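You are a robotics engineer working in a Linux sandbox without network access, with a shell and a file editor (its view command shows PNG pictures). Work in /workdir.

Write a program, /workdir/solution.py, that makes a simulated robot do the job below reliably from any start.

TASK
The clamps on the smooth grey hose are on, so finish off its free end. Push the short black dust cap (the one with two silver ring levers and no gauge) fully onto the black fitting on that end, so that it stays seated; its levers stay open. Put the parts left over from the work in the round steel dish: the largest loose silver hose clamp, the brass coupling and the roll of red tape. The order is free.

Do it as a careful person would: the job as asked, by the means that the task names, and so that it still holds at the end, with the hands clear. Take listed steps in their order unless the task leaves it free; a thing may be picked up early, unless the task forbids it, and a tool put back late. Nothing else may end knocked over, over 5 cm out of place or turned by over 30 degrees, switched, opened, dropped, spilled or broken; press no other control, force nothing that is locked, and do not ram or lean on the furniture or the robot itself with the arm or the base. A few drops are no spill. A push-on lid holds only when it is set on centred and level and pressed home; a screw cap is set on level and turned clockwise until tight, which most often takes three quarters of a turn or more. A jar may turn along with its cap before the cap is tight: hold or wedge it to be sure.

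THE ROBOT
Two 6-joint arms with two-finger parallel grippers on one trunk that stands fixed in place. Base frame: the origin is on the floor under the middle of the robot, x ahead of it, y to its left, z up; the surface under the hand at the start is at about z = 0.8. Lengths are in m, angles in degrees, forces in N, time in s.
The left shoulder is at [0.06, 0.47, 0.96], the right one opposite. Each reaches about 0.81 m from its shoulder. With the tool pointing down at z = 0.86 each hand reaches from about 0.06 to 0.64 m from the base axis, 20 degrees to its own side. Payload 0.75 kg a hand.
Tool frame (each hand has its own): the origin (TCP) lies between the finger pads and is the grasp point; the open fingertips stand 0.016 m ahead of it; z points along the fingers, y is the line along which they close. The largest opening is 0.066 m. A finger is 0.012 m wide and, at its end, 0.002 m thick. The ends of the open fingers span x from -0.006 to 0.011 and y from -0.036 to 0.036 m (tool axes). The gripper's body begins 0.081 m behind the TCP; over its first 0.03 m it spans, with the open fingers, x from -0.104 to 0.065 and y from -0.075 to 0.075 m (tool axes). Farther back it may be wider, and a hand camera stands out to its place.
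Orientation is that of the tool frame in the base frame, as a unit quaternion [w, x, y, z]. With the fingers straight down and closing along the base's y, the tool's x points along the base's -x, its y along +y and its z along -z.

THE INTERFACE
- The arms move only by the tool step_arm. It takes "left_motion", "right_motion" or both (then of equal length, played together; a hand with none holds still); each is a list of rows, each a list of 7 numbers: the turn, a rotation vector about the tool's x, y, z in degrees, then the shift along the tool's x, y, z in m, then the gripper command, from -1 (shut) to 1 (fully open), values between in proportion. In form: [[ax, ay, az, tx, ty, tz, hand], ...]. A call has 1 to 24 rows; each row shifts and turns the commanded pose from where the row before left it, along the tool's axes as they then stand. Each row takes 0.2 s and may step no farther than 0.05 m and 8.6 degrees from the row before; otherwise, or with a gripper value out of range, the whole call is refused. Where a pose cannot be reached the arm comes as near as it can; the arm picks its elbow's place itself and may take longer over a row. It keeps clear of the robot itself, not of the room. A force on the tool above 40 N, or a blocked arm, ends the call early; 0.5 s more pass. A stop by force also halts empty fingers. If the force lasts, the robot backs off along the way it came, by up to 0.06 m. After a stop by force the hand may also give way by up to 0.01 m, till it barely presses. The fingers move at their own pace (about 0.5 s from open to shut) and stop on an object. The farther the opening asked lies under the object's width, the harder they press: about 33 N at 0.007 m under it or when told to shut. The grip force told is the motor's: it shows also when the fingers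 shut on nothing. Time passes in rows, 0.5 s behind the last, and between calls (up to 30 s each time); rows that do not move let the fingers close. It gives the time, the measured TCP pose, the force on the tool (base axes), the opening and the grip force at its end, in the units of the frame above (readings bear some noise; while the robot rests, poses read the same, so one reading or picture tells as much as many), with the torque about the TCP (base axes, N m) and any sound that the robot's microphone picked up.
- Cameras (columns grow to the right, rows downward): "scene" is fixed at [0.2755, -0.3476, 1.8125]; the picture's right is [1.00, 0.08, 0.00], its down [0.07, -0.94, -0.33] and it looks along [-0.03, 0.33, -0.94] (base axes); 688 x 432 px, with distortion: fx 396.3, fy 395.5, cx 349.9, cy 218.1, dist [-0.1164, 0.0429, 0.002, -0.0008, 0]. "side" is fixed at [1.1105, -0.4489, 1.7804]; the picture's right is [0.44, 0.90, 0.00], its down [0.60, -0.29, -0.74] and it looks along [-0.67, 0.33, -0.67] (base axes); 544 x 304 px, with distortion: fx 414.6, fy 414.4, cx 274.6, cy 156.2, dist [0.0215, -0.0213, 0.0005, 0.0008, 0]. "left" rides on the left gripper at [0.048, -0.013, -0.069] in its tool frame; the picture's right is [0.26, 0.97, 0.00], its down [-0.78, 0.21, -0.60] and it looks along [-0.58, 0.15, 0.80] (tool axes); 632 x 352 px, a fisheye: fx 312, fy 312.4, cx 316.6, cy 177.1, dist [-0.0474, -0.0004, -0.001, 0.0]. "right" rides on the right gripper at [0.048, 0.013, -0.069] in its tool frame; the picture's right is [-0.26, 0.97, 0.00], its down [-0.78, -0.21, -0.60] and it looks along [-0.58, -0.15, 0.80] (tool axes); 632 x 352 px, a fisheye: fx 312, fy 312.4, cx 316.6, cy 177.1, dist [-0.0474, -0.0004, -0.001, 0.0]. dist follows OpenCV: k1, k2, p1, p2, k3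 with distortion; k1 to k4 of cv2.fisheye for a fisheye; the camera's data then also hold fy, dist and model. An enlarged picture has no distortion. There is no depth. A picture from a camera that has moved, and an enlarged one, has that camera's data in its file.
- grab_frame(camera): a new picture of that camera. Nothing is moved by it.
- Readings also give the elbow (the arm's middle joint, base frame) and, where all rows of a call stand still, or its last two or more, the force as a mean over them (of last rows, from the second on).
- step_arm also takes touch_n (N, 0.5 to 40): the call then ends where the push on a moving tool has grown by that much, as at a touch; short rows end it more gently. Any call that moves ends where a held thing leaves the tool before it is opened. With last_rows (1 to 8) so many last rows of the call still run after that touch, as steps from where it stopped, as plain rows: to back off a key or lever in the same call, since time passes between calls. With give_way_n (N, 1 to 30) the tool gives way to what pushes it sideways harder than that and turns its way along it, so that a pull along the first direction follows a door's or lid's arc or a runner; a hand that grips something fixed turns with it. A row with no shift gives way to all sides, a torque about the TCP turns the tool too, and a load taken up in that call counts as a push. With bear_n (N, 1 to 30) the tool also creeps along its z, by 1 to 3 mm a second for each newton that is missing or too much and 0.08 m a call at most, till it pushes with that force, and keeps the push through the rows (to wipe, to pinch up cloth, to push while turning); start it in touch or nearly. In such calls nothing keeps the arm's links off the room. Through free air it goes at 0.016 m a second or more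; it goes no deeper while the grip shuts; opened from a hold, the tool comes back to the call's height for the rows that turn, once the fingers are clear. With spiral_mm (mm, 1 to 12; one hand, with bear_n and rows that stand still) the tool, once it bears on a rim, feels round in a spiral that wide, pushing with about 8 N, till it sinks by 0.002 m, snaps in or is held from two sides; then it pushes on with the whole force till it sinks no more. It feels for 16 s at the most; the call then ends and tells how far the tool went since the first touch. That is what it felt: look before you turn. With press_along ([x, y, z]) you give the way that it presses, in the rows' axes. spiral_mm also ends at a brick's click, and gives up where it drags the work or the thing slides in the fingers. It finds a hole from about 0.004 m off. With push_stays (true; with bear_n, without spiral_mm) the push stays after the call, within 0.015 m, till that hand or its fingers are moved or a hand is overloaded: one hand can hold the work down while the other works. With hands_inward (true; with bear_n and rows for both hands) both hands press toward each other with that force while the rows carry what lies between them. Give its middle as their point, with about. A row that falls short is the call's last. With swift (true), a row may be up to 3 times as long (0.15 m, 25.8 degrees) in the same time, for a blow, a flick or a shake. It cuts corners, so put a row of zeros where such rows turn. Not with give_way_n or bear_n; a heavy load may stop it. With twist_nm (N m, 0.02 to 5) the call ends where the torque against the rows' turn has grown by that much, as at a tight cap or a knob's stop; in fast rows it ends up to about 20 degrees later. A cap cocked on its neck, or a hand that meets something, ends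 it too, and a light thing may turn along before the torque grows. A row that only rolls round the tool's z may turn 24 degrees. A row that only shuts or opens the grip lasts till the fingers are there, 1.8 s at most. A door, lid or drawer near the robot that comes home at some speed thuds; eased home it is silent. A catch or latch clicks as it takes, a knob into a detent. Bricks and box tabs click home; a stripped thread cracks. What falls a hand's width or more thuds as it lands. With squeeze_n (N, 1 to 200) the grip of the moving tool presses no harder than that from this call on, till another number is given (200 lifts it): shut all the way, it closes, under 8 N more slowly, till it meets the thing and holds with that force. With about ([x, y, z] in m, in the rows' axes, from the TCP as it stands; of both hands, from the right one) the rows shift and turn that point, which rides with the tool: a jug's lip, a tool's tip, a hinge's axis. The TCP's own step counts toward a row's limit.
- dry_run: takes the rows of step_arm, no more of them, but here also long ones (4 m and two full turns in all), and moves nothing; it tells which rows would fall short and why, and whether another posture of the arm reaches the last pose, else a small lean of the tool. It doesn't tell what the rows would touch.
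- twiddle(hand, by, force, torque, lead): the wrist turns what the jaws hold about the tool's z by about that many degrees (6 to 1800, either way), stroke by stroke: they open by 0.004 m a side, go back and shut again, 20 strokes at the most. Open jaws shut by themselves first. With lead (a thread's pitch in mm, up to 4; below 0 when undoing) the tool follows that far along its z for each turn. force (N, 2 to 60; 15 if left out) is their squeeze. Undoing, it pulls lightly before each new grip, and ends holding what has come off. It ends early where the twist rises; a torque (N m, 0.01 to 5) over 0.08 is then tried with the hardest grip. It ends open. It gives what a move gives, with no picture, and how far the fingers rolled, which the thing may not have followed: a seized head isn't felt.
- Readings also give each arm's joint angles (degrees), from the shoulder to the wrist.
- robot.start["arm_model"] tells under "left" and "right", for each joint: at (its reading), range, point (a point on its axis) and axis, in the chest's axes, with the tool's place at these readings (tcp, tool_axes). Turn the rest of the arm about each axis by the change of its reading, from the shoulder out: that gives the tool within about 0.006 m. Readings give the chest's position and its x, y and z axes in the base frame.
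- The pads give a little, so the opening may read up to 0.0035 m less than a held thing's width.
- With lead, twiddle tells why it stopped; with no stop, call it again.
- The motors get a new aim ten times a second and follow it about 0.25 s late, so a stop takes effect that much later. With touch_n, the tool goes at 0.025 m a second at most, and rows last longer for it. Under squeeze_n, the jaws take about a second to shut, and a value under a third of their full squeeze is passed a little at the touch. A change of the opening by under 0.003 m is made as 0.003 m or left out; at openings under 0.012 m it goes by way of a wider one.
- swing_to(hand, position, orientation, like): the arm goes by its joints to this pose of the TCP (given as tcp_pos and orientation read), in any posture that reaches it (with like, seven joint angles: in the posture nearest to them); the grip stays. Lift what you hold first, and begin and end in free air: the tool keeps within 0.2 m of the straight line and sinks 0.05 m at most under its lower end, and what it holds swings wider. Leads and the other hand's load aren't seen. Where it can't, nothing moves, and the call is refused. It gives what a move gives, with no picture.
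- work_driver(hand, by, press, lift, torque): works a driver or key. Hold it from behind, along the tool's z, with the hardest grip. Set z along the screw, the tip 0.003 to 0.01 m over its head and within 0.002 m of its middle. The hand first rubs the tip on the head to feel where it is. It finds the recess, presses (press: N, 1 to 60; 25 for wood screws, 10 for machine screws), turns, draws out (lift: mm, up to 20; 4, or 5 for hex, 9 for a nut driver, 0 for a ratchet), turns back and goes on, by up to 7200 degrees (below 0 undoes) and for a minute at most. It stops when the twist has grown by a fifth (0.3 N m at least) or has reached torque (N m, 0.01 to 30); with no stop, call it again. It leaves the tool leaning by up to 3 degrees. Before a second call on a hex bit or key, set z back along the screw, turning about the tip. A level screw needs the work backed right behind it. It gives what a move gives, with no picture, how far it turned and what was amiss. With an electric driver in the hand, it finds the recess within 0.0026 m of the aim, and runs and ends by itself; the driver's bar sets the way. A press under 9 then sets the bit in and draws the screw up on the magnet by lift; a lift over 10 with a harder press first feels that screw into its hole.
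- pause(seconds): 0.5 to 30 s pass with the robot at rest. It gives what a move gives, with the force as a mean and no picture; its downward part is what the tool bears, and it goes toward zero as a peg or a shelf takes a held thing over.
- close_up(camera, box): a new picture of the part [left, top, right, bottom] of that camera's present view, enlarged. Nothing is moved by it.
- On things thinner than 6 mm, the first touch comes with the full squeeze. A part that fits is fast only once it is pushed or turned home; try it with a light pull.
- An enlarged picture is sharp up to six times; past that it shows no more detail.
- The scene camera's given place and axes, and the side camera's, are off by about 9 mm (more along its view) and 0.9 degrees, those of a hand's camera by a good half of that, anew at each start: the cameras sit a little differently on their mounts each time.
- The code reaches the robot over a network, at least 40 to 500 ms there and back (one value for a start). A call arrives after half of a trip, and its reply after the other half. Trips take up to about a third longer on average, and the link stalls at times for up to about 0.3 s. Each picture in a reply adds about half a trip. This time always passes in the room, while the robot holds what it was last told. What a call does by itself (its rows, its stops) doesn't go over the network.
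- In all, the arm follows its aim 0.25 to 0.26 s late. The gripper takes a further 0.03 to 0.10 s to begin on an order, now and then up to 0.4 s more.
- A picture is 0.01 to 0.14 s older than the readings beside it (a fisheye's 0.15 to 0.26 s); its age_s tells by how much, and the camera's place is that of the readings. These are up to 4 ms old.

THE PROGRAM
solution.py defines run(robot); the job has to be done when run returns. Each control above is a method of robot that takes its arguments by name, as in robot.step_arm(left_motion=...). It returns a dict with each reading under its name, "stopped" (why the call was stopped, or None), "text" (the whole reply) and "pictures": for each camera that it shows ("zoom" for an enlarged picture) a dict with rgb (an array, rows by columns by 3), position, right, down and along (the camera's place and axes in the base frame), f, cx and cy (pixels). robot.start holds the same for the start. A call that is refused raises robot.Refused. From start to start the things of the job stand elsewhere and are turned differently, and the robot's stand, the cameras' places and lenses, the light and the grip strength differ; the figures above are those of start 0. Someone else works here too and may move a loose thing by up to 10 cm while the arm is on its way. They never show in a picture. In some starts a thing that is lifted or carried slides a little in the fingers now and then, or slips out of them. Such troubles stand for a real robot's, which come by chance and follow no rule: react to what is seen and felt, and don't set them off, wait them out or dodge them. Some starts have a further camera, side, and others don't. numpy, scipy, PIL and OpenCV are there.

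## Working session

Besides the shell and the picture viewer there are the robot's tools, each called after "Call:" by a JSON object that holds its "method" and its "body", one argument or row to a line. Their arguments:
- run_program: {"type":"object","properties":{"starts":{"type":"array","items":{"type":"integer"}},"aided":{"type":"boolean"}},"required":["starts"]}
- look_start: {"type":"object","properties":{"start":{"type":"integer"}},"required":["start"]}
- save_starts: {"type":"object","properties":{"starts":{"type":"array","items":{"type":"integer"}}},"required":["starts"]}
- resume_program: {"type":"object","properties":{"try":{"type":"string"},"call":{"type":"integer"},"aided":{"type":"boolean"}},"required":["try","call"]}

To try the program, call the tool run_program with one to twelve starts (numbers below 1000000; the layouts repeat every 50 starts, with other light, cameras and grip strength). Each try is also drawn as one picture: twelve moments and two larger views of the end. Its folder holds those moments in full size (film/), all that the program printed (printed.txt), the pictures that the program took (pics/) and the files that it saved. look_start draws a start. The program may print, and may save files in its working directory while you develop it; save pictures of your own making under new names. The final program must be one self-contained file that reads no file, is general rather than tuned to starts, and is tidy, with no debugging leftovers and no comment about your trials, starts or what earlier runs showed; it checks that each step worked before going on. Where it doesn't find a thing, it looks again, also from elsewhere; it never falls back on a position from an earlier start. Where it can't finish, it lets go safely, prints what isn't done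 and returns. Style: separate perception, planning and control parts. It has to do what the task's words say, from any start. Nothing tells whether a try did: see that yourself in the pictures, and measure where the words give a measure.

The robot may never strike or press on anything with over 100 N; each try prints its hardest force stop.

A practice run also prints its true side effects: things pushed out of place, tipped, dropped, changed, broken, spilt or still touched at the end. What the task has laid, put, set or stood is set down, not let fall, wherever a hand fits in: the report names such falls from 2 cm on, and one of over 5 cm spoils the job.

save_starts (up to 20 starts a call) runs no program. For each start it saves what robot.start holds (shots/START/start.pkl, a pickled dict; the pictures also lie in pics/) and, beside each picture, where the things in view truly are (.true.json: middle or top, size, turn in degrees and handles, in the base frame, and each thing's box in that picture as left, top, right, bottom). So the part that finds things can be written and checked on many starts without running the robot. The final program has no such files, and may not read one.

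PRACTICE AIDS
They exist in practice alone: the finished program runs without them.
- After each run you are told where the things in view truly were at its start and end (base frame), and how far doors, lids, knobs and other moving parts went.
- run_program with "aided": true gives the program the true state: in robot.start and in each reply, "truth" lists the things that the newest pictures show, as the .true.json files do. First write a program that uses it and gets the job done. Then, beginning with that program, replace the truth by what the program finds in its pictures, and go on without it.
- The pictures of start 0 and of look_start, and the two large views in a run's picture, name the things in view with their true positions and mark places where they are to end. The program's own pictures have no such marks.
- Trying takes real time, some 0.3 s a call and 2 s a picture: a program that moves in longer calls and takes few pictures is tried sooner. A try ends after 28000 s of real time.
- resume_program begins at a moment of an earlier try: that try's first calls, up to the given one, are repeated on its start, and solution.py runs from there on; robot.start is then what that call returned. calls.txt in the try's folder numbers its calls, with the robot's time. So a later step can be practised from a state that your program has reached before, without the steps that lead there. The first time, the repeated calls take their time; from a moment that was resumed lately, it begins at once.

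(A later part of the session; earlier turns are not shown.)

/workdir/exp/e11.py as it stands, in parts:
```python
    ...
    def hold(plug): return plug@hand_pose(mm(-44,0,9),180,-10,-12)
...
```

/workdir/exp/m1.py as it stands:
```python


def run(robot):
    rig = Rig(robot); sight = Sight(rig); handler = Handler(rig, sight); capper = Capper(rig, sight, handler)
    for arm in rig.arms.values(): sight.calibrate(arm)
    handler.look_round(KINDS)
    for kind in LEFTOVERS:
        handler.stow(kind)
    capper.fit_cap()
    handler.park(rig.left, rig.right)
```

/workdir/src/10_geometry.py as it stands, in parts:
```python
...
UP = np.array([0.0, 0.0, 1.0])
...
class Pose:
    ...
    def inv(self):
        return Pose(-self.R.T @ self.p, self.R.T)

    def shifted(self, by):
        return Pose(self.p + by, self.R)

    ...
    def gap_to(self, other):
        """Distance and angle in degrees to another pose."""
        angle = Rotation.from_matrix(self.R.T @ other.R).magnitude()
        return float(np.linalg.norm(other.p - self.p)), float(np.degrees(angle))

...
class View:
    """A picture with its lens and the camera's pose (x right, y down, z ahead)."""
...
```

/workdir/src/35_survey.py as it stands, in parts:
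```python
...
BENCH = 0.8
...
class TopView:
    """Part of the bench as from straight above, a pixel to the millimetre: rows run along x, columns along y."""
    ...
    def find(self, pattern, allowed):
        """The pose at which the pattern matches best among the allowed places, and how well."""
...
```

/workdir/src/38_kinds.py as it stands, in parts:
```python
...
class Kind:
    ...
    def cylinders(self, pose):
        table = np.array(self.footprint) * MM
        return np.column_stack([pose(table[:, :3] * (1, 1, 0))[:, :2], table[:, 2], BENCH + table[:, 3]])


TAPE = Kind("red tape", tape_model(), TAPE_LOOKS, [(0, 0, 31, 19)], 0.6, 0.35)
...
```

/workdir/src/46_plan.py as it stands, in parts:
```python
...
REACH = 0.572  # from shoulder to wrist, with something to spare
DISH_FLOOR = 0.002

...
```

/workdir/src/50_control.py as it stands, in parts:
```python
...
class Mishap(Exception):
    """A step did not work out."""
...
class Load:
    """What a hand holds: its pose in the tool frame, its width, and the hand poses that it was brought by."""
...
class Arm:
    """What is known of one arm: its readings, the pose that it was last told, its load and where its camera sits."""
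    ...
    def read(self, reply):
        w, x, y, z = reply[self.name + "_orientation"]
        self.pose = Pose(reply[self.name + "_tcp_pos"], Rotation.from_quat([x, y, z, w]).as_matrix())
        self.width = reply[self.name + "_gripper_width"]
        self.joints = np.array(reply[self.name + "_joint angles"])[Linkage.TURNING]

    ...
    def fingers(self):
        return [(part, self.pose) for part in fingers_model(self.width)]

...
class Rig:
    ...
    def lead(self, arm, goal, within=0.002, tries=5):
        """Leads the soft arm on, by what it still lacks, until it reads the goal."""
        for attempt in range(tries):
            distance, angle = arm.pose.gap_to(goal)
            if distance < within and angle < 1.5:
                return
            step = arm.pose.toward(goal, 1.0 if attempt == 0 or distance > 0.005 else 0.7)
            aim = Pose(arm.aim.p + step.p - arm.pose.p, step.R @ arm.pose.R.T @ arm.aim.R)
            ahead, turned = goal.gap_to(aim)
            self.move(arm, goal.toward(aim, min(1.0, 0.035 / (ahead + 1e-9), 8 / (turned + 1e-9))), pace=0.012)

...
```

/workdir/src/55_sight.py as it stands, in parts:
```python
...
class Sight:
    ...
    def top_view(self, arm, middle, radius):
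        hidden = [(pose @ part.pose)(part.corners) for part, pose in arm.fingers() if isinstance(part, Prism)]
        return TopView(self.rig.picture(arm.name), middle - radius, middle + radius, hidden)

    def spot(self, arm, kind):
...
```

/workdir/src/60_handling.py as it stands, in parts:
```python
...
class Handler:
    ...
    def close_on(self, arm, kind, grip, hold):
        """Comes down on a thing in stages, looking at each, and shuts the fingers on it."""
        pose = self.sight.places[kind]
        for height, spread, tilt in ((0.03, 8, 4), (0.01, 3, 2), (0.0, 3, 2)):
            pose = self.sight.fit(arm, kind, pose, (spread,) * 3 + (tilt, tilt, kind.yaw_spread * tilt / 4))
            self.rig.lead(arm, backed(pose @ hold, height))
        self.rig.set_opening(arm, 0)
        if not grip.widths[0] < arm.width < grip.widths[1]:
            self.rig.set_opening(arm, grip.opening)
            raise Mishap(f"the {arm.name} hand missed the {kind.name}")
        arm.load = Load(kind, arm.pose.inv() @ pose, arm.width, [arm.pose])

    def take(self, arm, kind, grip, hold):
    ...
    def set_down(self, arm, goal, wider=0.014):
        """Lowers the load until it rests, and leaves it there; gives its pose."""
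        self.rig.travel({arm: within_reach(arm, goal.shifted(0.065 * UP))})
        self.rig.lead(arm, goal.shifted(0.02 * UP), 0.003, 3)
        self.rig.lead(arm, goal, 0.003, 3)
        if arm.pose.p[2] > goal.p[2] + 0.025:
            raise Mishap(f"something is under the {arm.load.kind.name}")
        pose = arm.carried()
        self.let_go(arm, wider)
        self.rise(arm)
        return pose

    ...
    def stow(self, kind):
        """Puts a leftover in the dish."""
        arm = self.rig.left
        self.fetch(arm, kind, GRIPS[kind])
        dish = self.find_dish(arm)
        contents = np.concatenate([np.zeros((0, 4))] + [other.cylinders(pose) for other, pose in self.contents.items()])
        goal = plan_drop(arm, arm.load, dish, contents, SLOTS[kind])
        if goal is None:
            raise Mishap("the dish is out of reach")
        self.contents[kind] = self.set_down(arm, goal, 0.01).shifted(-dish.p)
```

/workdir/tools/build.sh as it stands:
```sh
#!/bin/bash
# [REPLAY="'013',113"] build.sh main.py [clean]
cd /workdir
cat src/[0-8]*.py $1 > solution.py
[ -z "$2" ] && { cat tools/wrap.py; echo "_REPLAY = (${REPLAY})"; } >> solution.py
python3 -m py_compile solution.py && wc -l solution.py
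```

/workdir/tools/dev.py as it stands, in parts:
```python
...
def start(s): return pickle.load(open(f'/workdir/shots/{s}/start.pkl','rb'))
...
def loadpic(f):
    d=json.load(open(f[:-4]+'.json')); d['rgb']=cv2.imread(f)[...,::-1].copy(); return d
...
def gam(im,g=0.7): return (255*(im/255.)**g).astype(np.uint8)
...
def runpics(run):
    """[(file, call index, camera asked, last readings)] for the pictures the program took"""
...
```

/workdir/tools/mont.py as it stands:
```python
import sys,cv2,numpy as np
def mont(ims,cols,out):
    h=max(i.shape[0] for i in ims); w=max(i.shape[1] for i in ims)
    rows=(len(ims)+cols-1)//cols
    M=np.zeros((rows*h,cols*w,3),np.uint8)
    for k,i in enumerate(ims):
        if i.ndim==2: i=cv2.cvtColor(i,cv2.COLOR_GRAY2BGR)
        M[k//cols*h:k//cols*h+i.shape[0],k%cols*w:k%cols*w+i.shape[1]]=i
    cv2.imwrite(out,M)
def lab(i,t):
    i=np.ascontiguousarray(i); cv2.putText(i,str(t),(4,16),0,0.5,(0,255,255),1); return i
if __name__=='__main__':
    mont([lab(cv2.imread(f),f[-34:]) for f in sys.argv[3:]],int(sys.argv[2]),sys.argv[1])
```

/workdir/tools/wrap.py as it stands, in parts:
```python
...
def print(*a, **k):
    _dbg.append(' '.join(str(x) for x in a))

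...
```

View /workdir/runs/019_start7/film.png

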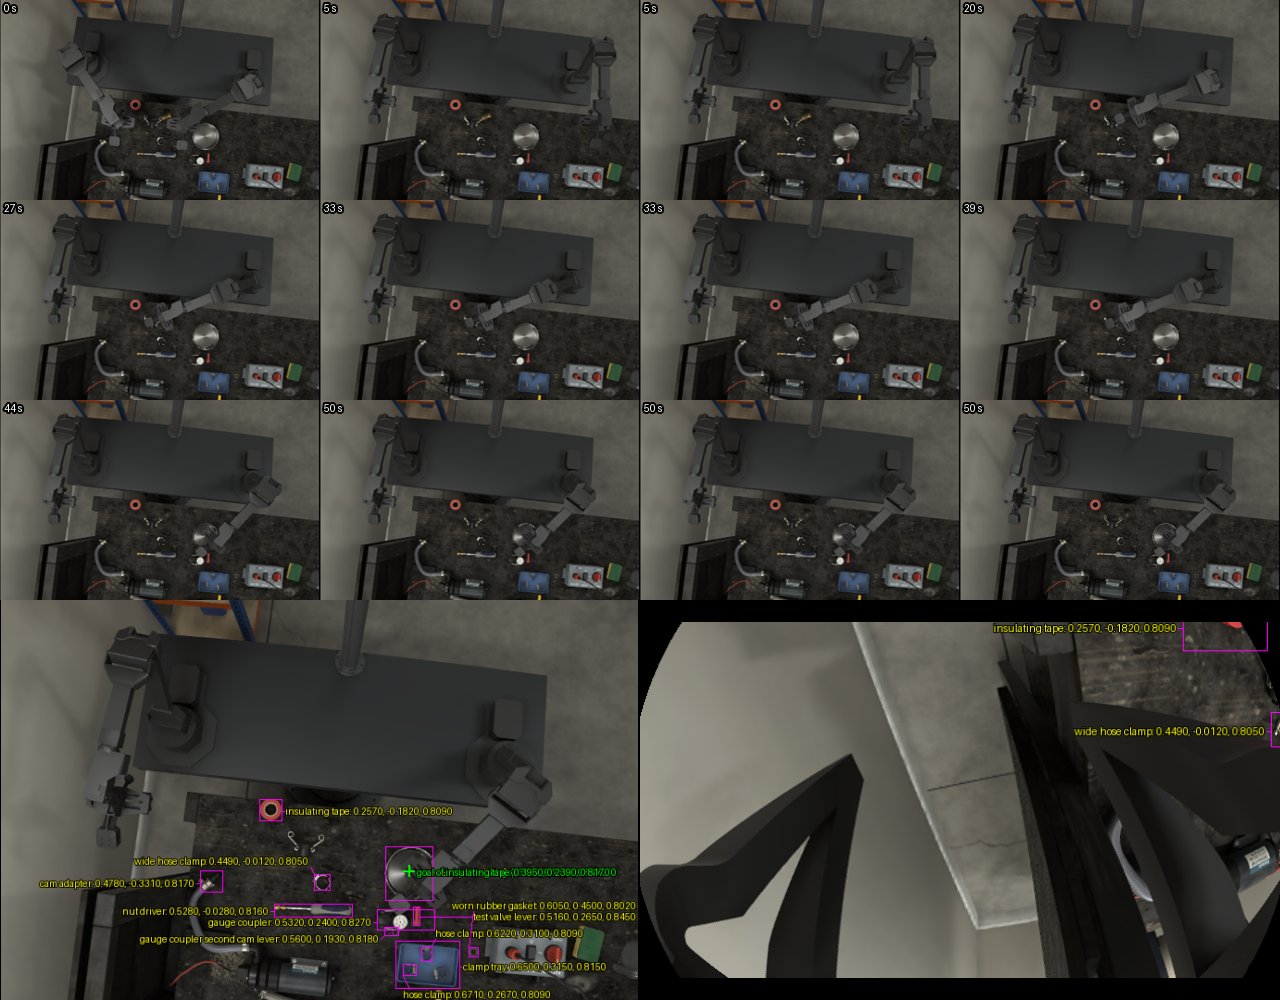

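```bash
cd /workdir; python3 - <<'E'
p='src/46_plan.py'; s=open(p).read()
s=s.replace("DISH_FLOOR = 0.002","DISH_FLOOR = 0.0135")
open(p,'w').write(s)
p='src/38_kinds.py'; s=open(p).read()
s=s.replace("""        return np.column_stack([pose(table[:, :3] * (1, 1, 0))[:, :2], table[:, 2], BENCH + table[:, 3]])""",
"""        foot = pose.p[2] - self.rest.p[2]
        return np.column_stack([pose(table[:, :3] * (1, 1, 0))[:, :2], table[:, 2], foot + table[:, 3]])""")
open(p,'w').write(s)
p='src/60_handling.py'; s=open(p).read()
s=s.replace(".shifted(-dish.p)",".shifted(-dish.p * (1, 1, 0))")
s=s.replace("""        arm.load = Load(kind, arm.pose.inv() @ pose, arm.width, [arm.pose])
""","""        held = arm.pose.inv() @ pose
        arm.load = Load(kind, held.shifted((0, -held(hold.p)[1], 0)), arm.width, [arm.pose])
""")
s=s.replace("""        self.rig.lead(arm, goal.shifted(0.02 * UP), 0.003, 3)
        self.rig.lead(arm, goal, 0.003, 3)
        if arm.pose.p[2] > goal.p[2] + 0.025:
            raise Mishap(f"something is under the {arm.load.kind.name}")
""","""        for height in (0.03, 0.012, 0.0):
            self.rig.lead(arm, goal.shifted(height * UP), 0.0025, 3)
            if arm.pose.p[2] > goal.p[2] + height + 0.008:
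                raise Mishap(f"something is under the {arm.load.kind.name}")
""")
open(p,'w').write(s)
p='src/50_control.py'; s=open(p).read()
s=s.replace("""            distance, angle = arm.pose.gap_to(goal)
            if distance < within and angle < 1.5:
                return
""","""            distance, angle = arm.pose.gap_to(goal)
            resting_on_something = attempt and arm.aim.p[2] < arm.pose.p[2] - 0.012
            if (distance < within and angle < 1.5) or resting_on_something:
                return
""")
open(p,'w').write(s)
E
tools/build.sh exp/m1.py
```

```text
1689 solution.py
```

Call:
{"method": "run_program", "body": {
  "starts": [7]
}}

```text
start 7: the program ran to its end; ended at 90 s after 60 calls; force stops 0; side effects: none; picture: runs/020_start7/film.png
truly, at the start (base frame, m): wide hose clamp middle [0.449, -0.012, 0.805], turned -118.0 degrees; steel parts dish middle [0.395, 0.239, 0.821], turned 64.0 degrees; cam adapter middle [0.478, -0.331, 0.817], turned -132.0 degrees; brass coupling middle [0.306, 0.005, 0.814], turned 116.0 degrees; insulating tape middle [0.257, -0.182, 0.809], turned 2.0 degrees; dust cap second cam lever middle [0.341, -0.105, 0.818], turned to 125.0 degrees (shut 0.0, open 125.0); dust cap first cam lever middle [0.341, -0.036, 0.818], turned to 125.0 degrees (shut 0.0, open 125.0); dust cap middle [0.37, -0.07, 0.818], turned 90.0 degrees; wide clamp screw middle [0.45, -0.035, 0.805], turned to -0.0 degrees (shut 0.0, open 720.0); rear clamp screw middle [0.484, -0.359, 0.827], turned to 0.0 degrees (shut 0.0, open 1980.0); nut driver middle [0.528, -0.028, 0.816], turned 94.0 degrees; gauge coupler first cam lever middle [0.509, 0.191, 0.818], turned to 0.0 degrees (shut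 0.0, open 125.0); test valve lever middle [0.516, 0.265, 0.845], turned to 0.0 degrees (shut 0.0, open 90.0); gauge coupler middle [0.532, 0.24, 0.827], turned -177.0 degrees; gauge coupler second cam lever middle [0.56, 0.193, 0.818], turned to 0.0 degrees (shut 0.0, open 125.0); outlet hose middle [0.608, -0.318, 0.847]
truly, at the end (base frame, m): wide hose clamp middle [0.403, 0.208, 0.819], turned -139.0 degrees; steel parts dish middle [0.395, 0.239, 0.821], turned 64.0 degrees; cam adapter middle [0.478, -0.331, 0.817], turned -132.0 degrees; brass coupling middle [0.411, 0.262, 0.828], turned 151.0 degrees; insulating tape middle [0.257, -0.182, 0.809], turned 2.0 degrees; dust cap second cam lever middle [0.342, -0.106, 0.818], turned to 125.0 degrees (shut 0.0, open 125.0); dust cap middle [0.37, -0.071, 0.818], turned 91.0 degrees; dust cap first cam lever middle [0.341, -0.037, 0.818], turned to 125.0 degrees (shut 0.0, open 125.0); front clamp screw middle [0.478, -0.341, 0.805], turned to 0.0 degrees (shut 0.0, open 720.0); rear clamp screw middle [0.484, -0.359, 0.827], turned to 0.0 degrees (shut 0.0, open 1980.0); battery plug middle [0.585, 0.537, 0.893], turned 90.0 degrees; pump rocker switch middle [0.581, 0.594, 0.869], turned to -12.0 degrees (shut -12.0, open 12.0); battery isolator knob middle [0.58, 0.661, 0.877], turned to 0.0 degrees (shut 0.0, open 90.0); test valve lever middle [0.516, 0.265, 0.845], turned to 0.0 degrees (shut 0.0, open 90.0); battery lead middle [0.644, 0.643, 0.987]; worn rubber gasket middle [0.605, 0.45, 0.802], turned 90.0 degrees
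truly, parts that move: dust cap second cam lever turns from 0 (shut) to 125 (open) degrees: 125 at the start, 125 to 125 on the way, 125 at the end; dust cap first cam lever turns from 0 (shut) to 125 (open) degrees: 125 at the start, 125 to 125 on the way, 125 at the end; wide clamp screw turns from 0 (shut) to 720 (open) degrees: -0 at the start, -0 to -0 on the way, 0 at the end; rear clamp screw turns from 0 (shut) to 1980 (open) degrees: 0 at the start, 0 to 0 on the way, 0 at the end; gauge coupler first cam lever turns from 0 (shut) to 125 (open) degrees: 0 at the start, 0 to 0 on the way, 0 at the end; test valve lever turns from 0 (shut) to 90 (open) degrees: 0 at the start, 0 to 0 on the way, 0 at the end; gauge coupler second cam lever turns from 0 (shut) to 125 (open) degrees: 0 at the start, 0 to 0 on the way, 0 at the end; pump rocker switch turns from -12 (shut) to 12 (open) degrees: -12 at the start, -12 to -12 on the way, -12 at the end
^^^^^^^^^^^^^^^^^^^^^
  File "solution.py", line 1363, in fetch
    self.inspect(worker, kind)
    ~~~~~~~~~~~~^^^^^^^^^^^^^^
  File "solution.py", line 1657, in new
    try: r = old(self, *a, **k)
             ~~~^^^^^^^^^^^^^^^
  File "solution.py", line 1309, in inspect
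    self.sight.spot(arm, kind)
    ~~~~~~~~~~~~~~~^^^^^^^^^^^
  File "solution.py", line 1657, in new
    try: r = old(self, *a, **k)
             ~~~^^^^^^^^^^^^^^^
  File "solution.py", line 1220, in spot
    raise Mishap(f"the {kind.name} is not where it was seen")
<run_path>.Mishap: the red tape is not where it was seen
```

```bash
cd /workdir; cat > tools/dbg.sh <<'E'
#!/bin/bash
# dbg.sh RUN [from] [to]
sed -n "${2:-1},${3:-400}p" /workdir/runs/$1*/dbg.txt | grep -v '^  File\|^    [a-z~^]\|^      *[~^]\|^Traceback' | cut -c1-${W:-200}
E
chmod +x tools/dbg.sh; tools/dbg.sh 020 5; ls runs/020_start7/pics | tail -4; python3 - <<'E'
exec(open('/workdir/tools/dev.py').read())
P=runpics('/workdir/runs/020_start7')
ims=[cv2.resize(gam(cv2.imread(p[0])),None,fx=380/cv2.imread(p[0]).shape[0],fy=380/cv2.imread(p[0]).shape[0]) for p in P[-1:]]
fs=sorted(glob.glob('/workdir/runs/020_start7/fit*.jpg'))[6:]
ims=[cv2.resize(cv2.imread(f),(380,380)) for f in fs]+ims
cv2.imwrite('/workdir/v/a.png',np.hstack(ims))
E
```

```text
[6] stow coupling
[6] inspect L coupling
     [8] spot: {coupling: 0.98, cap: 0.88}(0.303 0.001 0.800 y120 p0)
  fit3  score 0.57 moved [  1.4  -3.8 -11.4] [ 2.1  0.2 -4.2] at [0.306 0.004 0.789] yaw 115.8 pitch -0.3
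  fit4  score 0.55 moved [ 0.4 -0.6  7. ] [-0.9  0.   0.3] at [0.307 0.005 0.796] yaw 116.1 pitch -0.3
  fit5  score 0.58 moved [-0.5 -1.   2.6] [ 0.5 -0.1  0.1] at [0.308 0.005 0.798] yaw 116.2 pitch -0.2
     [24] close_on: L p[0.308 0.003 0.817] off[ 1. -0. -5.] w24.8 q[61. 44. 68.  2. 67. -4.] s0.532 lean 2 twist -3 err [-0.   0.  -1.3]
[25] find_dish L
  fit6  score 0.74 moved [-0.2 -3.  -0.6] [-1.3  2.1 -0. ] at [0.391 0.237 0.799] yaw -0.0 pitch -2.1
[27] set_down L (0.413 0.263 0.832 y150 p0) 0.010
     [33] let_go: L p[0.414 0.262 0.831] off[-3.  2. -7.] w34.7 q[ 30.  23. 104.   0.  53.   0.] s0.417
[34] stow clamp
[34] inspect L clamp
     [37] spot: {clamp: 0.85, cap: 0.62}(0.448 -0.011 0.800 y-120 p0)
  fit7  score 0.61 moved [-6.   0.1  4. ] [-0.2 -1.8 -7.2] at [ 0.451 -0.006  0.804] yaw -127.2 pitch 1.8
  fit8  score 0.63 moved [-0.5  0.9  0.6] [-0.1  0.1  0.7] at [ 0.452 -0.006  0.805] yaw -126.5 pitch 1.7
  fit9  score 0.62 moved [-0.2  0.3 -1. ] [ 0.1 -0.   1.6] at [ 0.452 -0.006  0.804] yaw -124.9 pitch 1.7
     [47] close_on: L p[ 0.454 -0.004  0.825] off[-2.  1. -4.] w43.4 q[ 45.  50.  60.  21.  53. -50.] s0.552 lean 25 twist -40 err [ 3.   0.  -0.8]
[48] find_dish L
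  fit10  score 0.62 moved [ 2.  -1.9  0.2] [-0.  -0.5 -0. ] at [0.391 0.237 0.8  ] yaw -0.0 pitch -1.6
[50] set_down L (0.407 0.206 0.842 y70 p-10) 0.010
     [56] let_go: L p[0.407 0.206 0.842] off[-1.  2. -8.] w53.3 q[ 33.  25. 100.  12.  54. -84.] s0.434
[57] stow tape
[58] inspect R tape
   MISHAP in spot the red tape is not where it was seen
    _run(rec)
<run_path>.Mishap: the red tape is not where it was seen

060_zoom.json
060_zoom.png
073_right.json
073_right.png
```

View /workdir/v/a.png

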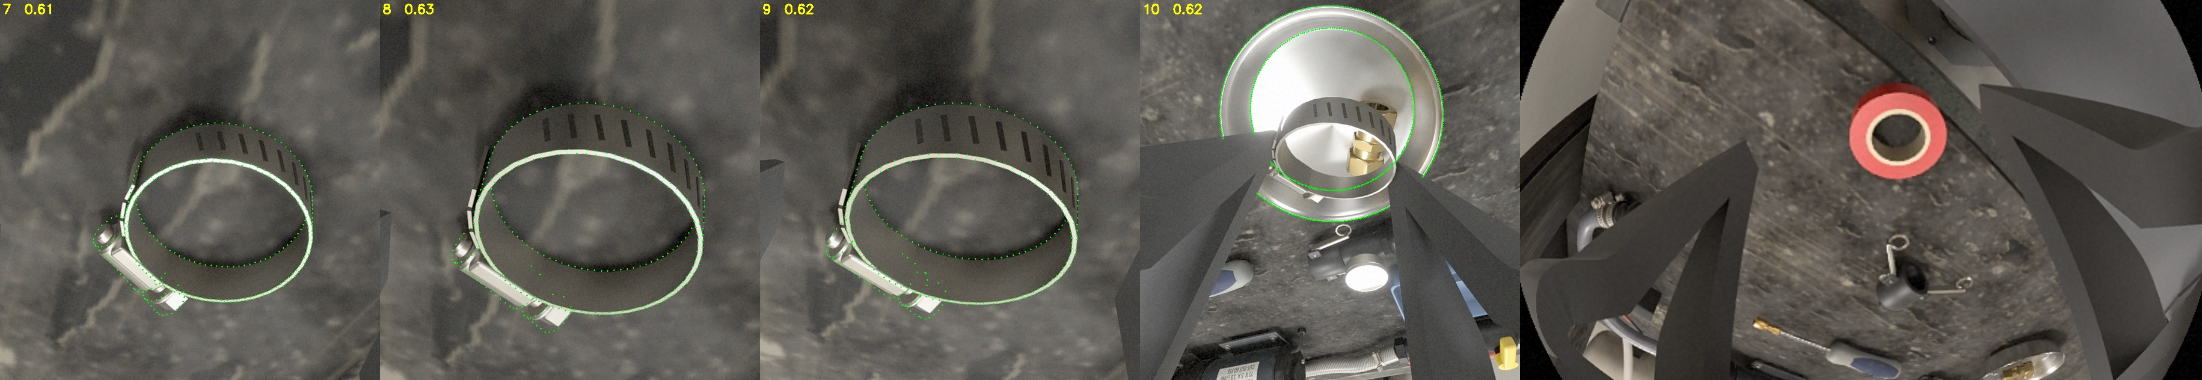

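```bash
cd /workdir; cat > /tmp/a.py <<'E'
exec(open('/workdir/tools/dev.py').read())
P=runpics('/workdir/runs/020_start7'); f,i,cam,last=P[-1]
st=start(7); R=Arm('right',st); R.read(last); v=View(loadpic(f))
hidden=[(pose@part.pose)(part.corners) for part,pose in R.fingers() if isinstance(part,Prism)]
m=np.array([.26,-.18,.8]); top=TopView(v,m-.22,m+.22,hidden)
pose,s=top.find(TAPE.looks,lambda p:np.ones(p.shape[:2],bool)); print(pose.p,s)
cv2.imwrite('/workdir/v/a.png',np.hstack([gam(top.rgb[...,::-1])]+[cv2.cvtColor((255*np.float32(x)).astype(np.uint8),8) for x in (top.seen,top.planes['red'])]))
E
python3 /tmp/a.py
```

```text
[ 0.2507 -0.1824  0.8   ] 0.9801538586616516
```

View /workdir/v/a.png

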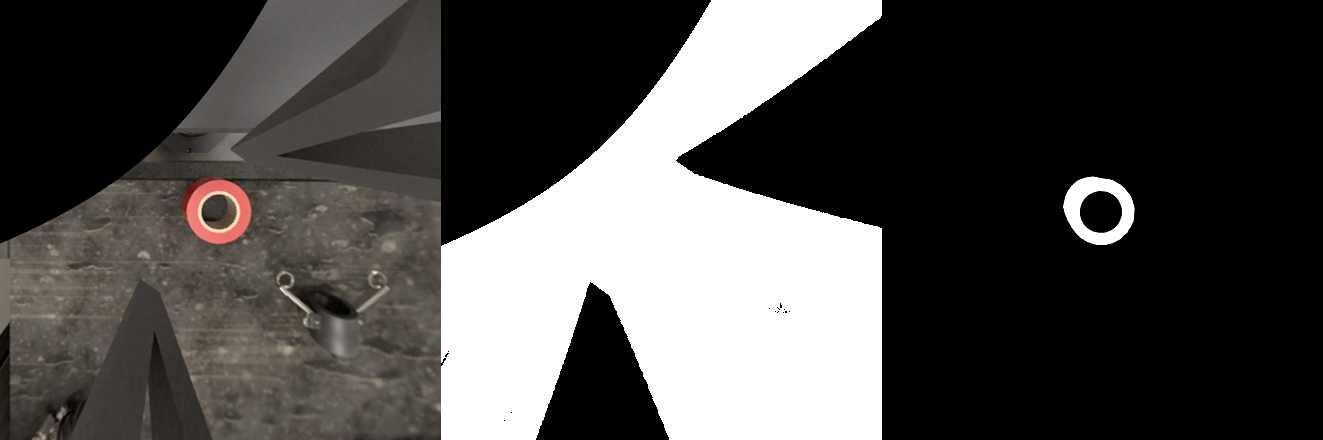

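```bash
cd /workdir; python3 - <<'E'
p='src/55_sight.py'; s=open(p).read()
s=s.replace("""        hidden = [(pose @ part.pose)(part.corners) for part, pose in arm.fingers() if isinstance(part, Prism)]
""","""        hidden = [(pose @ part.pose)(part.corners) for part, pose in arm.fingers()
                  if isinstance(part, Prism) and part.weight]
""")
open(p,'w').write(s)
E
tools/build.sh exp/m1.py
```

```text
1690 solution.py
```

Call:
{"method": "run_program", "body": {
  "starts": [7]
}}

```text
start 7: the program ran to its end; ended at 334 s after 238 calls; force stops 1, the hardest at 40 N; side effects: none; picture: runs/021_start7/film.png
truly, at the start (base frame, m): wide hose clamp middle [0.449, -0.012, 0.805], turned -118.0 degrees; steel parts dish middle [0.395, 0.239, 0.821], turned 64.0 degrees; cam adapter middle [0.478, -0.331, 0.817], turned -132.0 degrees; brass coupling middle [0.306, 0.005, 0.814], turned 116.0 degrees; insulating tape middle [0.257, -0.182, 0.809], turned 2.0 degrees; dust cap second cam lever middle [0.341, -0.105, 0.818], turned to 125.0 degrees (shut 0.0, open 125.0); dust cap first cam lever middle [0.341, -0.036, 0.818], turned to 125.0 degrees (shut 0.0, open 125.0); dust cap middle [0.37, -0.07, 0.818], turned 90.0 degrees; wide clamp screw middle [0.45, -0.035, 0.805], turned to -0.0 degrees (shut 0.0, open 720.0); rear clamp screw middle [0.484, -0.359, 0.827], turned to 0.0 degrees (shut 0.0, open 1980.0); nut driver middle [0.528, -0.028, 0.816], turned 94.0 degrees; gauge coupler first cam lever middle [0.509, 0.191, 0.818], turned to 0.0 degrees (shut 0.0, open 125.0); test valve lever middle [0.516, 0.265, 0.845], turned to 0.0 degrees (shut 0.0, open 90.0); gauge coupler middle [0.532, 0.24, 0.827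], turned -177.0 degrees; gauge coupler second cam lever middle [0.56, 0.193, 0.818], turned to 0.0 degrees (shut 0.0, open 125.0); outlet hose middle [0.608, -0.318, 0.847]
truly, at the end (base frame, m): wide hose clamp middle [0.407, 0.206, 0.819], turned -145.0 degrees; steel parts dish middle [0.395, 0.239, 0.821], turned 64.0 degrees; cam adapter middle [0.477, -0.335, 0.817], turned -130.0 degrees; brass coupling middle [0.415, 0.267, 0.828], turned 147.0 degrees; insulating tape middle [0.365, 0.245, 0.823], turned 110.0 degrees; dust cap first cam lever middle [0.455, -0.355, 0.824], turned to 125.0 degrees (shut 0.0, open 125.0); rear clamp screw middle [0.484, -0.364, 0.828], turned to 0.0 degrees (shut 0.0, open 1980.0); dust cap middle [0.455, -0.311, 0.821], turned -130.0 degrees; battery plug middle [0.585, 0.537, 0.893], turned 90.0 degrees; pump rocker switch middle [0.581, 0.594, 0.869], turned to -12.0 degrees (shut -12.0, open 12.0); dust cap second cam lever middle [0.499, -0.303, 0.817], turned to 125.0 degrees (shut 0.0, open 125.0); battery isolator knob middle [0.58, 0.661, 0.877], turned to 0.0 degrees (shut 0.0, open 90.0); test valve lever middle [0.516, 0.265, 0.845], turned to 0.0 degrees (shut 0.0, open 90.0); battery lead middle [0.644, 0.643, 0.987]; worn rubber gasket middle [0.605, 0.45, 0.802], turned 90.0 degrees; wide clamp screw middle [0.397, 0.185, 0.819], turned to 0.0 degrees (shut 0.0, open 720.0)
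truly, parts that move: dust cap second cam lever turns from 0 (shut) to 125 (open) degrees: 125 at the start, 125 to 125 on the way, 125 at the end; dust cap first cam lever turns from 0 (shut) to 125 (open) degrees: 125 at the start, 125 to 125 on the way, 125 at the end; wide clamp screw turns from 0 (shut) to 720 (open) degrees: -0 at the start, -0 to -0 on the way, 0 at the end; rear clamp screw turns from 0 (shut) to 1980 (open) degrees: 0 at the start, 0 to 0 on the way, 0 at the end; gauge coupler first cam lever turns from 0 (shut) to 125 (open) degrees: 0 at the start, 0 to 0 on the way, 0 at the end; test valve lever turns from 0 (shut) to 90 (open) degrees: 0 at the start, 0 to 0 on the way, 0 at the end; gauge coupler second cam lever turns from 0 (shut) to 125 (open) degrees: 0 at the start, 0 to 0 on the way, 0 at the end; pump rocker switch turns from -12 (shut) to 12 (open) degrees: -12 at the start, -12 to -12 on the way, -12 at the end
```

```bash
cd /workdir; tools/dbg.sh 021 25 | grep -v '^  fit' ; grep -c '^  fit' runs/021*/dbg.txt; grep '^  fit' runs/021*/dbg.txt | awk '{printf "%s:%s ", substr($1,4), $3}'
```

```text
[50] set_down L (0.408 0.207 0.843 y70 p-10) 0.010
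     [58] let_go: L p[0.408 0.206 0.844] off[-1.  3. -8.] w53.3 q[ 33.  24. 100.  12.  54. -85.] s0.434
[59] stow tape
[60] inspect R tape
     [62] spot: {tape: 0.99, cap: 0.76}(0.252 -0.178 0.800 y0 p0)
     [72] close_on: R p[ 0.238 -0.171  0.819] off[-3. -2. -5.] w13.9 q[ 59.  16. 120.   1.  44.  -2.] s0.353 lean 1 twist 1 err [-0.8  0.  -0.8]
[73] put_on_bench R (0.281 0.029 0.818 y-83 p0)
[73] set_down R (0.281 0.029 0.818 y-83 p0)
     [81] let_go: R p[0.282 0.029 0.818] off[-3. -2. -4.] w27.9 q[ 66.  48.  61.   0.  71. -32.] s0.549
[84] inspect L tape
     [87] spot: {tape: 0.98, cap: 0.87}(0.297 0.026 0.800 y0 p0)
     [106] close_on: L p[0.325 0.041 0.817] off[-1.  0.  2.] w13.6 q[57. 40. 77.  2. 63. -4.] s0.508 lean 2 twist -2 err [-0.5  0.  -3.5]
[107] find_dish L
[109] set_down L (0.371 0.259 0.828 y165 p0) 0.010
     [116] let_go: L p[0.374 0.262 0.83 ] off[ -9.   2. -13.] w22.6 q[ 34.  18. 113.  -0.  49.  19.] s0.381
[117] hand_over 
[118] inspect R cap
     [121] spot: {cap: 0.84}(0.345 -0.067 0.818 y180 p0)
     [135] close_on: R p[ 0.383 -0.075  0.823] off[ 1.  2. -2.] w36.3 q[ 56.  35.  87. -18.  49.  68.] s0.477 lean 17 twist -57 err [ 0.5 -0.  -0.5]
     [150] let_go: R p[ 0.364 -0.073  0.944] off[1. 2. 7.] w58.3 q[ 43.  26.  80.  27.  70. -84.] s0.500
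[153] take_hose 
[153] inspect R fitting
     [156] spot: {fitting: 0.86}(0.460 -0.310 0.821 y136 p5)
     [169] close_on: R p[ 0.487 -0.335  0.827] off[-3. -3. -5.] w22.3 q[  22.   33.   89.  -10.   65. -112.] s0.472 lean 11 twist 117 err [ 0.4  0.  -0.3]
[170] draw_hose 
     [184] draw_hose: R p[ 0.475 -0.214  0.865] off[ 0. 13. 24.] w22.6 q[  25.   33.   80.   18.   69. -100.] s0.498(0.457 -0.176 0.875 y115 p23) held[-43.9  -1.9   3.6]
[184] insert 
     [188] measure: mouth [38.1  7.6  4.3] axis [-1.5 -3.3] L p[ 0.434 -0.119  0.901] off[-3. -0. -1.] w36.3 q[ 55.  46.  74. -67. -12. -30.] s0.518
     [190] measure: mouth [30.2  5.2  1.2] axis [ 0.4 -0.3] L p[ 0.44  -0.123  0.895] off[ 2. -1. -2.] w36.3 q[ 53.  48.  72. -62. -16. -36.] s0.523
     [192] measure: mouth [21.   2.2  0.5] axis [0.5 0.1] L p[ 0.447 -0.129  0.892] off[ 3. -0. -3.] w36.3 q[ 53.  50.  69. -64. -16. -33.] s0.531
     [195] measure: mouth [14.8  0.2  0.3] axis [0.5 0.4] L p[ 0.451 -0.134  0.89 ] off[ 3. -0. -3.] w36.3 q[ 53.  52.  66. -66. -15. -31.] s0.537
     [197] measure: mouth [ 9.8 -0.8 -0.7] axis [0.4 0.2] L p[ 0.454 -0.137  0.887] off[ 2. -1. -2.] w36.3 q[ 53.  53.  64. -69. -15. -28.] s0.542
     [199] measure: mouth [ 5.3 -2.2 -0.9] axis [0.4 0.4] L p[ 0.457 -0.141  0.886] off[-1. -1. -2.] w36.3 q[ 53.  54.  62. -71. -15. -26.] s0.546
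     [201] measure: mouth [ 2.9 -0.2  0.3] axis [0.2 0.3] L p[ 0.456 -0.144  0.886] off[-1. -1. -2.] w36.3 q[ 54.  54.  62. -72. -14. -24.] s0.548
     [203] measure: mouth [-0.3  0.3 -0.3] axis [0.1 0.3] L p[ 0.457 -0.146  0.884] off[-0. -2. -2.] w36.3 q[ 54.  55.  61. -74. -14. -23.] s0.550
     [206] measure: mouth [-5.   0.1 -0.3] axis [0.7 0.3] L p[ 0.459 -0.15   0.883] off[-0. -2. -2.] w36.3 q[ 54.  56.  58. -78. -14. -19.] s0.555
     [208] measure: mouth [-11.7   0.    0.5] axis [ 0.6 -0.4] L p[ 0.461 -0.156  0.881] off[-1. -2. -2.] w36.3 q[ 54.  58.  56. -83. -13. -14.] s0.561
     [211] measure: mouth [-15.2   0.3  -0.1] axis [0.8 0.5] L p[ 0.463 -0.16   0.88 ] off[-0. -1. -2.] w36.3 q[ 54.  59.  54. -86. -13. -10.] s0.565
     [213] measure: mouth [-20.8  -0.2  -0.8] axis [0.9 0.2] L p[ 0.466 -0.164  0.877] off[-1. -2. -2.] w36.3 q[ 54.  60.  51. -92. -13.  -4.] s0.570
     [216] measure: mouth [-21.9  -0.3  -1.1] axis [0.7 0. ] L p[ 0.467 -0.168  0.877] off[-1. -2. -3.] w36.3 q[ 54.  62.  48. -96. -13.   0.] s0.574
     [217] bear: f=8 L[0. 3. 2.] R[-10. -20. -10.] R p[ 0.477 -0.218  0.866] off[-8. 26. 17.] w22.9 q[  24.   33.   80.   18.   69. -100.] s0.499
     [218] bear: f=15 L[-3. 12.  7.] R[ -3. -23. -11.] R p[ 0.476 -0.218  0.867] off[-13.  37.  20.] w22.9 q[  25.   33.   80.   17.   70. -100.] s0.500
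     [219] bear: f=20 L[-3. 12.  9.] R[ -0. -28. -12.] R p[ 0.475 -0.219  0.868] off[-18.  45.  23.] w22.9 q[  25.   33.   80.   17.   70. -100.] s0.500
     [220] bear: f=24 L[-4. 18. 13.] R[ -2. -31. -13.] R p[ 0.474 -0.22   0.868] off[-21.  51.  25.] w22.9 q[  25.   33.   80.   17.   71. -100.] s0.501
     [221] bear: f=27 L[-8. 19. 14.] R[ -3. -34. -15.] R p[ 0.473 -0.221  0.869] off[-24.  56.  26.] w22.9 q[  25.   33.   80.   17.   71. -100.] s0.501
   [222] step_arm stopped in row 3 (right hand): the force on the tool passed its limit at 40 N (the reading ['heard: snap', 'stops so far: 1, the hardest at 40 N', 'stopped in row 3 (right hand): the
     [222] bear: f=30 L[ 3. -6. -4.] R[8. 4. 2.] R p[ 0.473 -0.221  0.87 ] off[0. 0. 0.] w22.9 q[ 25.  33.  79.  17.  72. -99.] s0.502
     [223] bear: f=0 L[  7.  -8. -10.] R[ 8. -3. -6.] R p[ 0.472 -0.221  0.869] off[-1. 12. 14.] w22.6 q[ 25.  33.  80.  17.  72. -99.] s0.501
     [224] let_go: L p[ 0.463 -0.173  0.879] off[-1. -2. 13.] w66.0 q[ 55.  62.  48. -88. -12.  -8.] s0.574
[224] part_hands 
[226] lay_hose_back 
     [234] let_go: R p[ 0.488 -0.333  0.828] off[-3. -7.  3.] w44.3 q[  22.   33.   89.  -10.   65. -113.] s0.473
[236] stand_left_up 
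50
1:0.46 2:0.53 3:0.55 4:0.54 5:0.58 6:0.74 7:0.62 8:0.63 9:0.62 10:0.61 11:0.72 12:0.73 13:0.73 14:0.73 15:0.70 16:0.71 17:0.44 18:0.43 19:0.44 20:0.43 21:0.42 22:0.31 23:0.34 24:0.34 25:0.41 26:0.48 27:0.50 28:0.50 29:0.50 30:0.50 31:0.50 32:0.50 33:0.48 34:0.56 35:0.54 36:0.50 37:0.49 38:0.51 39:0.45 40:0.44 41:0.43 42:0.45 43:0.44 44:0.52 45:0.38 46:0.38 47:0.54 48:0.32 49:0.32 50:0.55 
```

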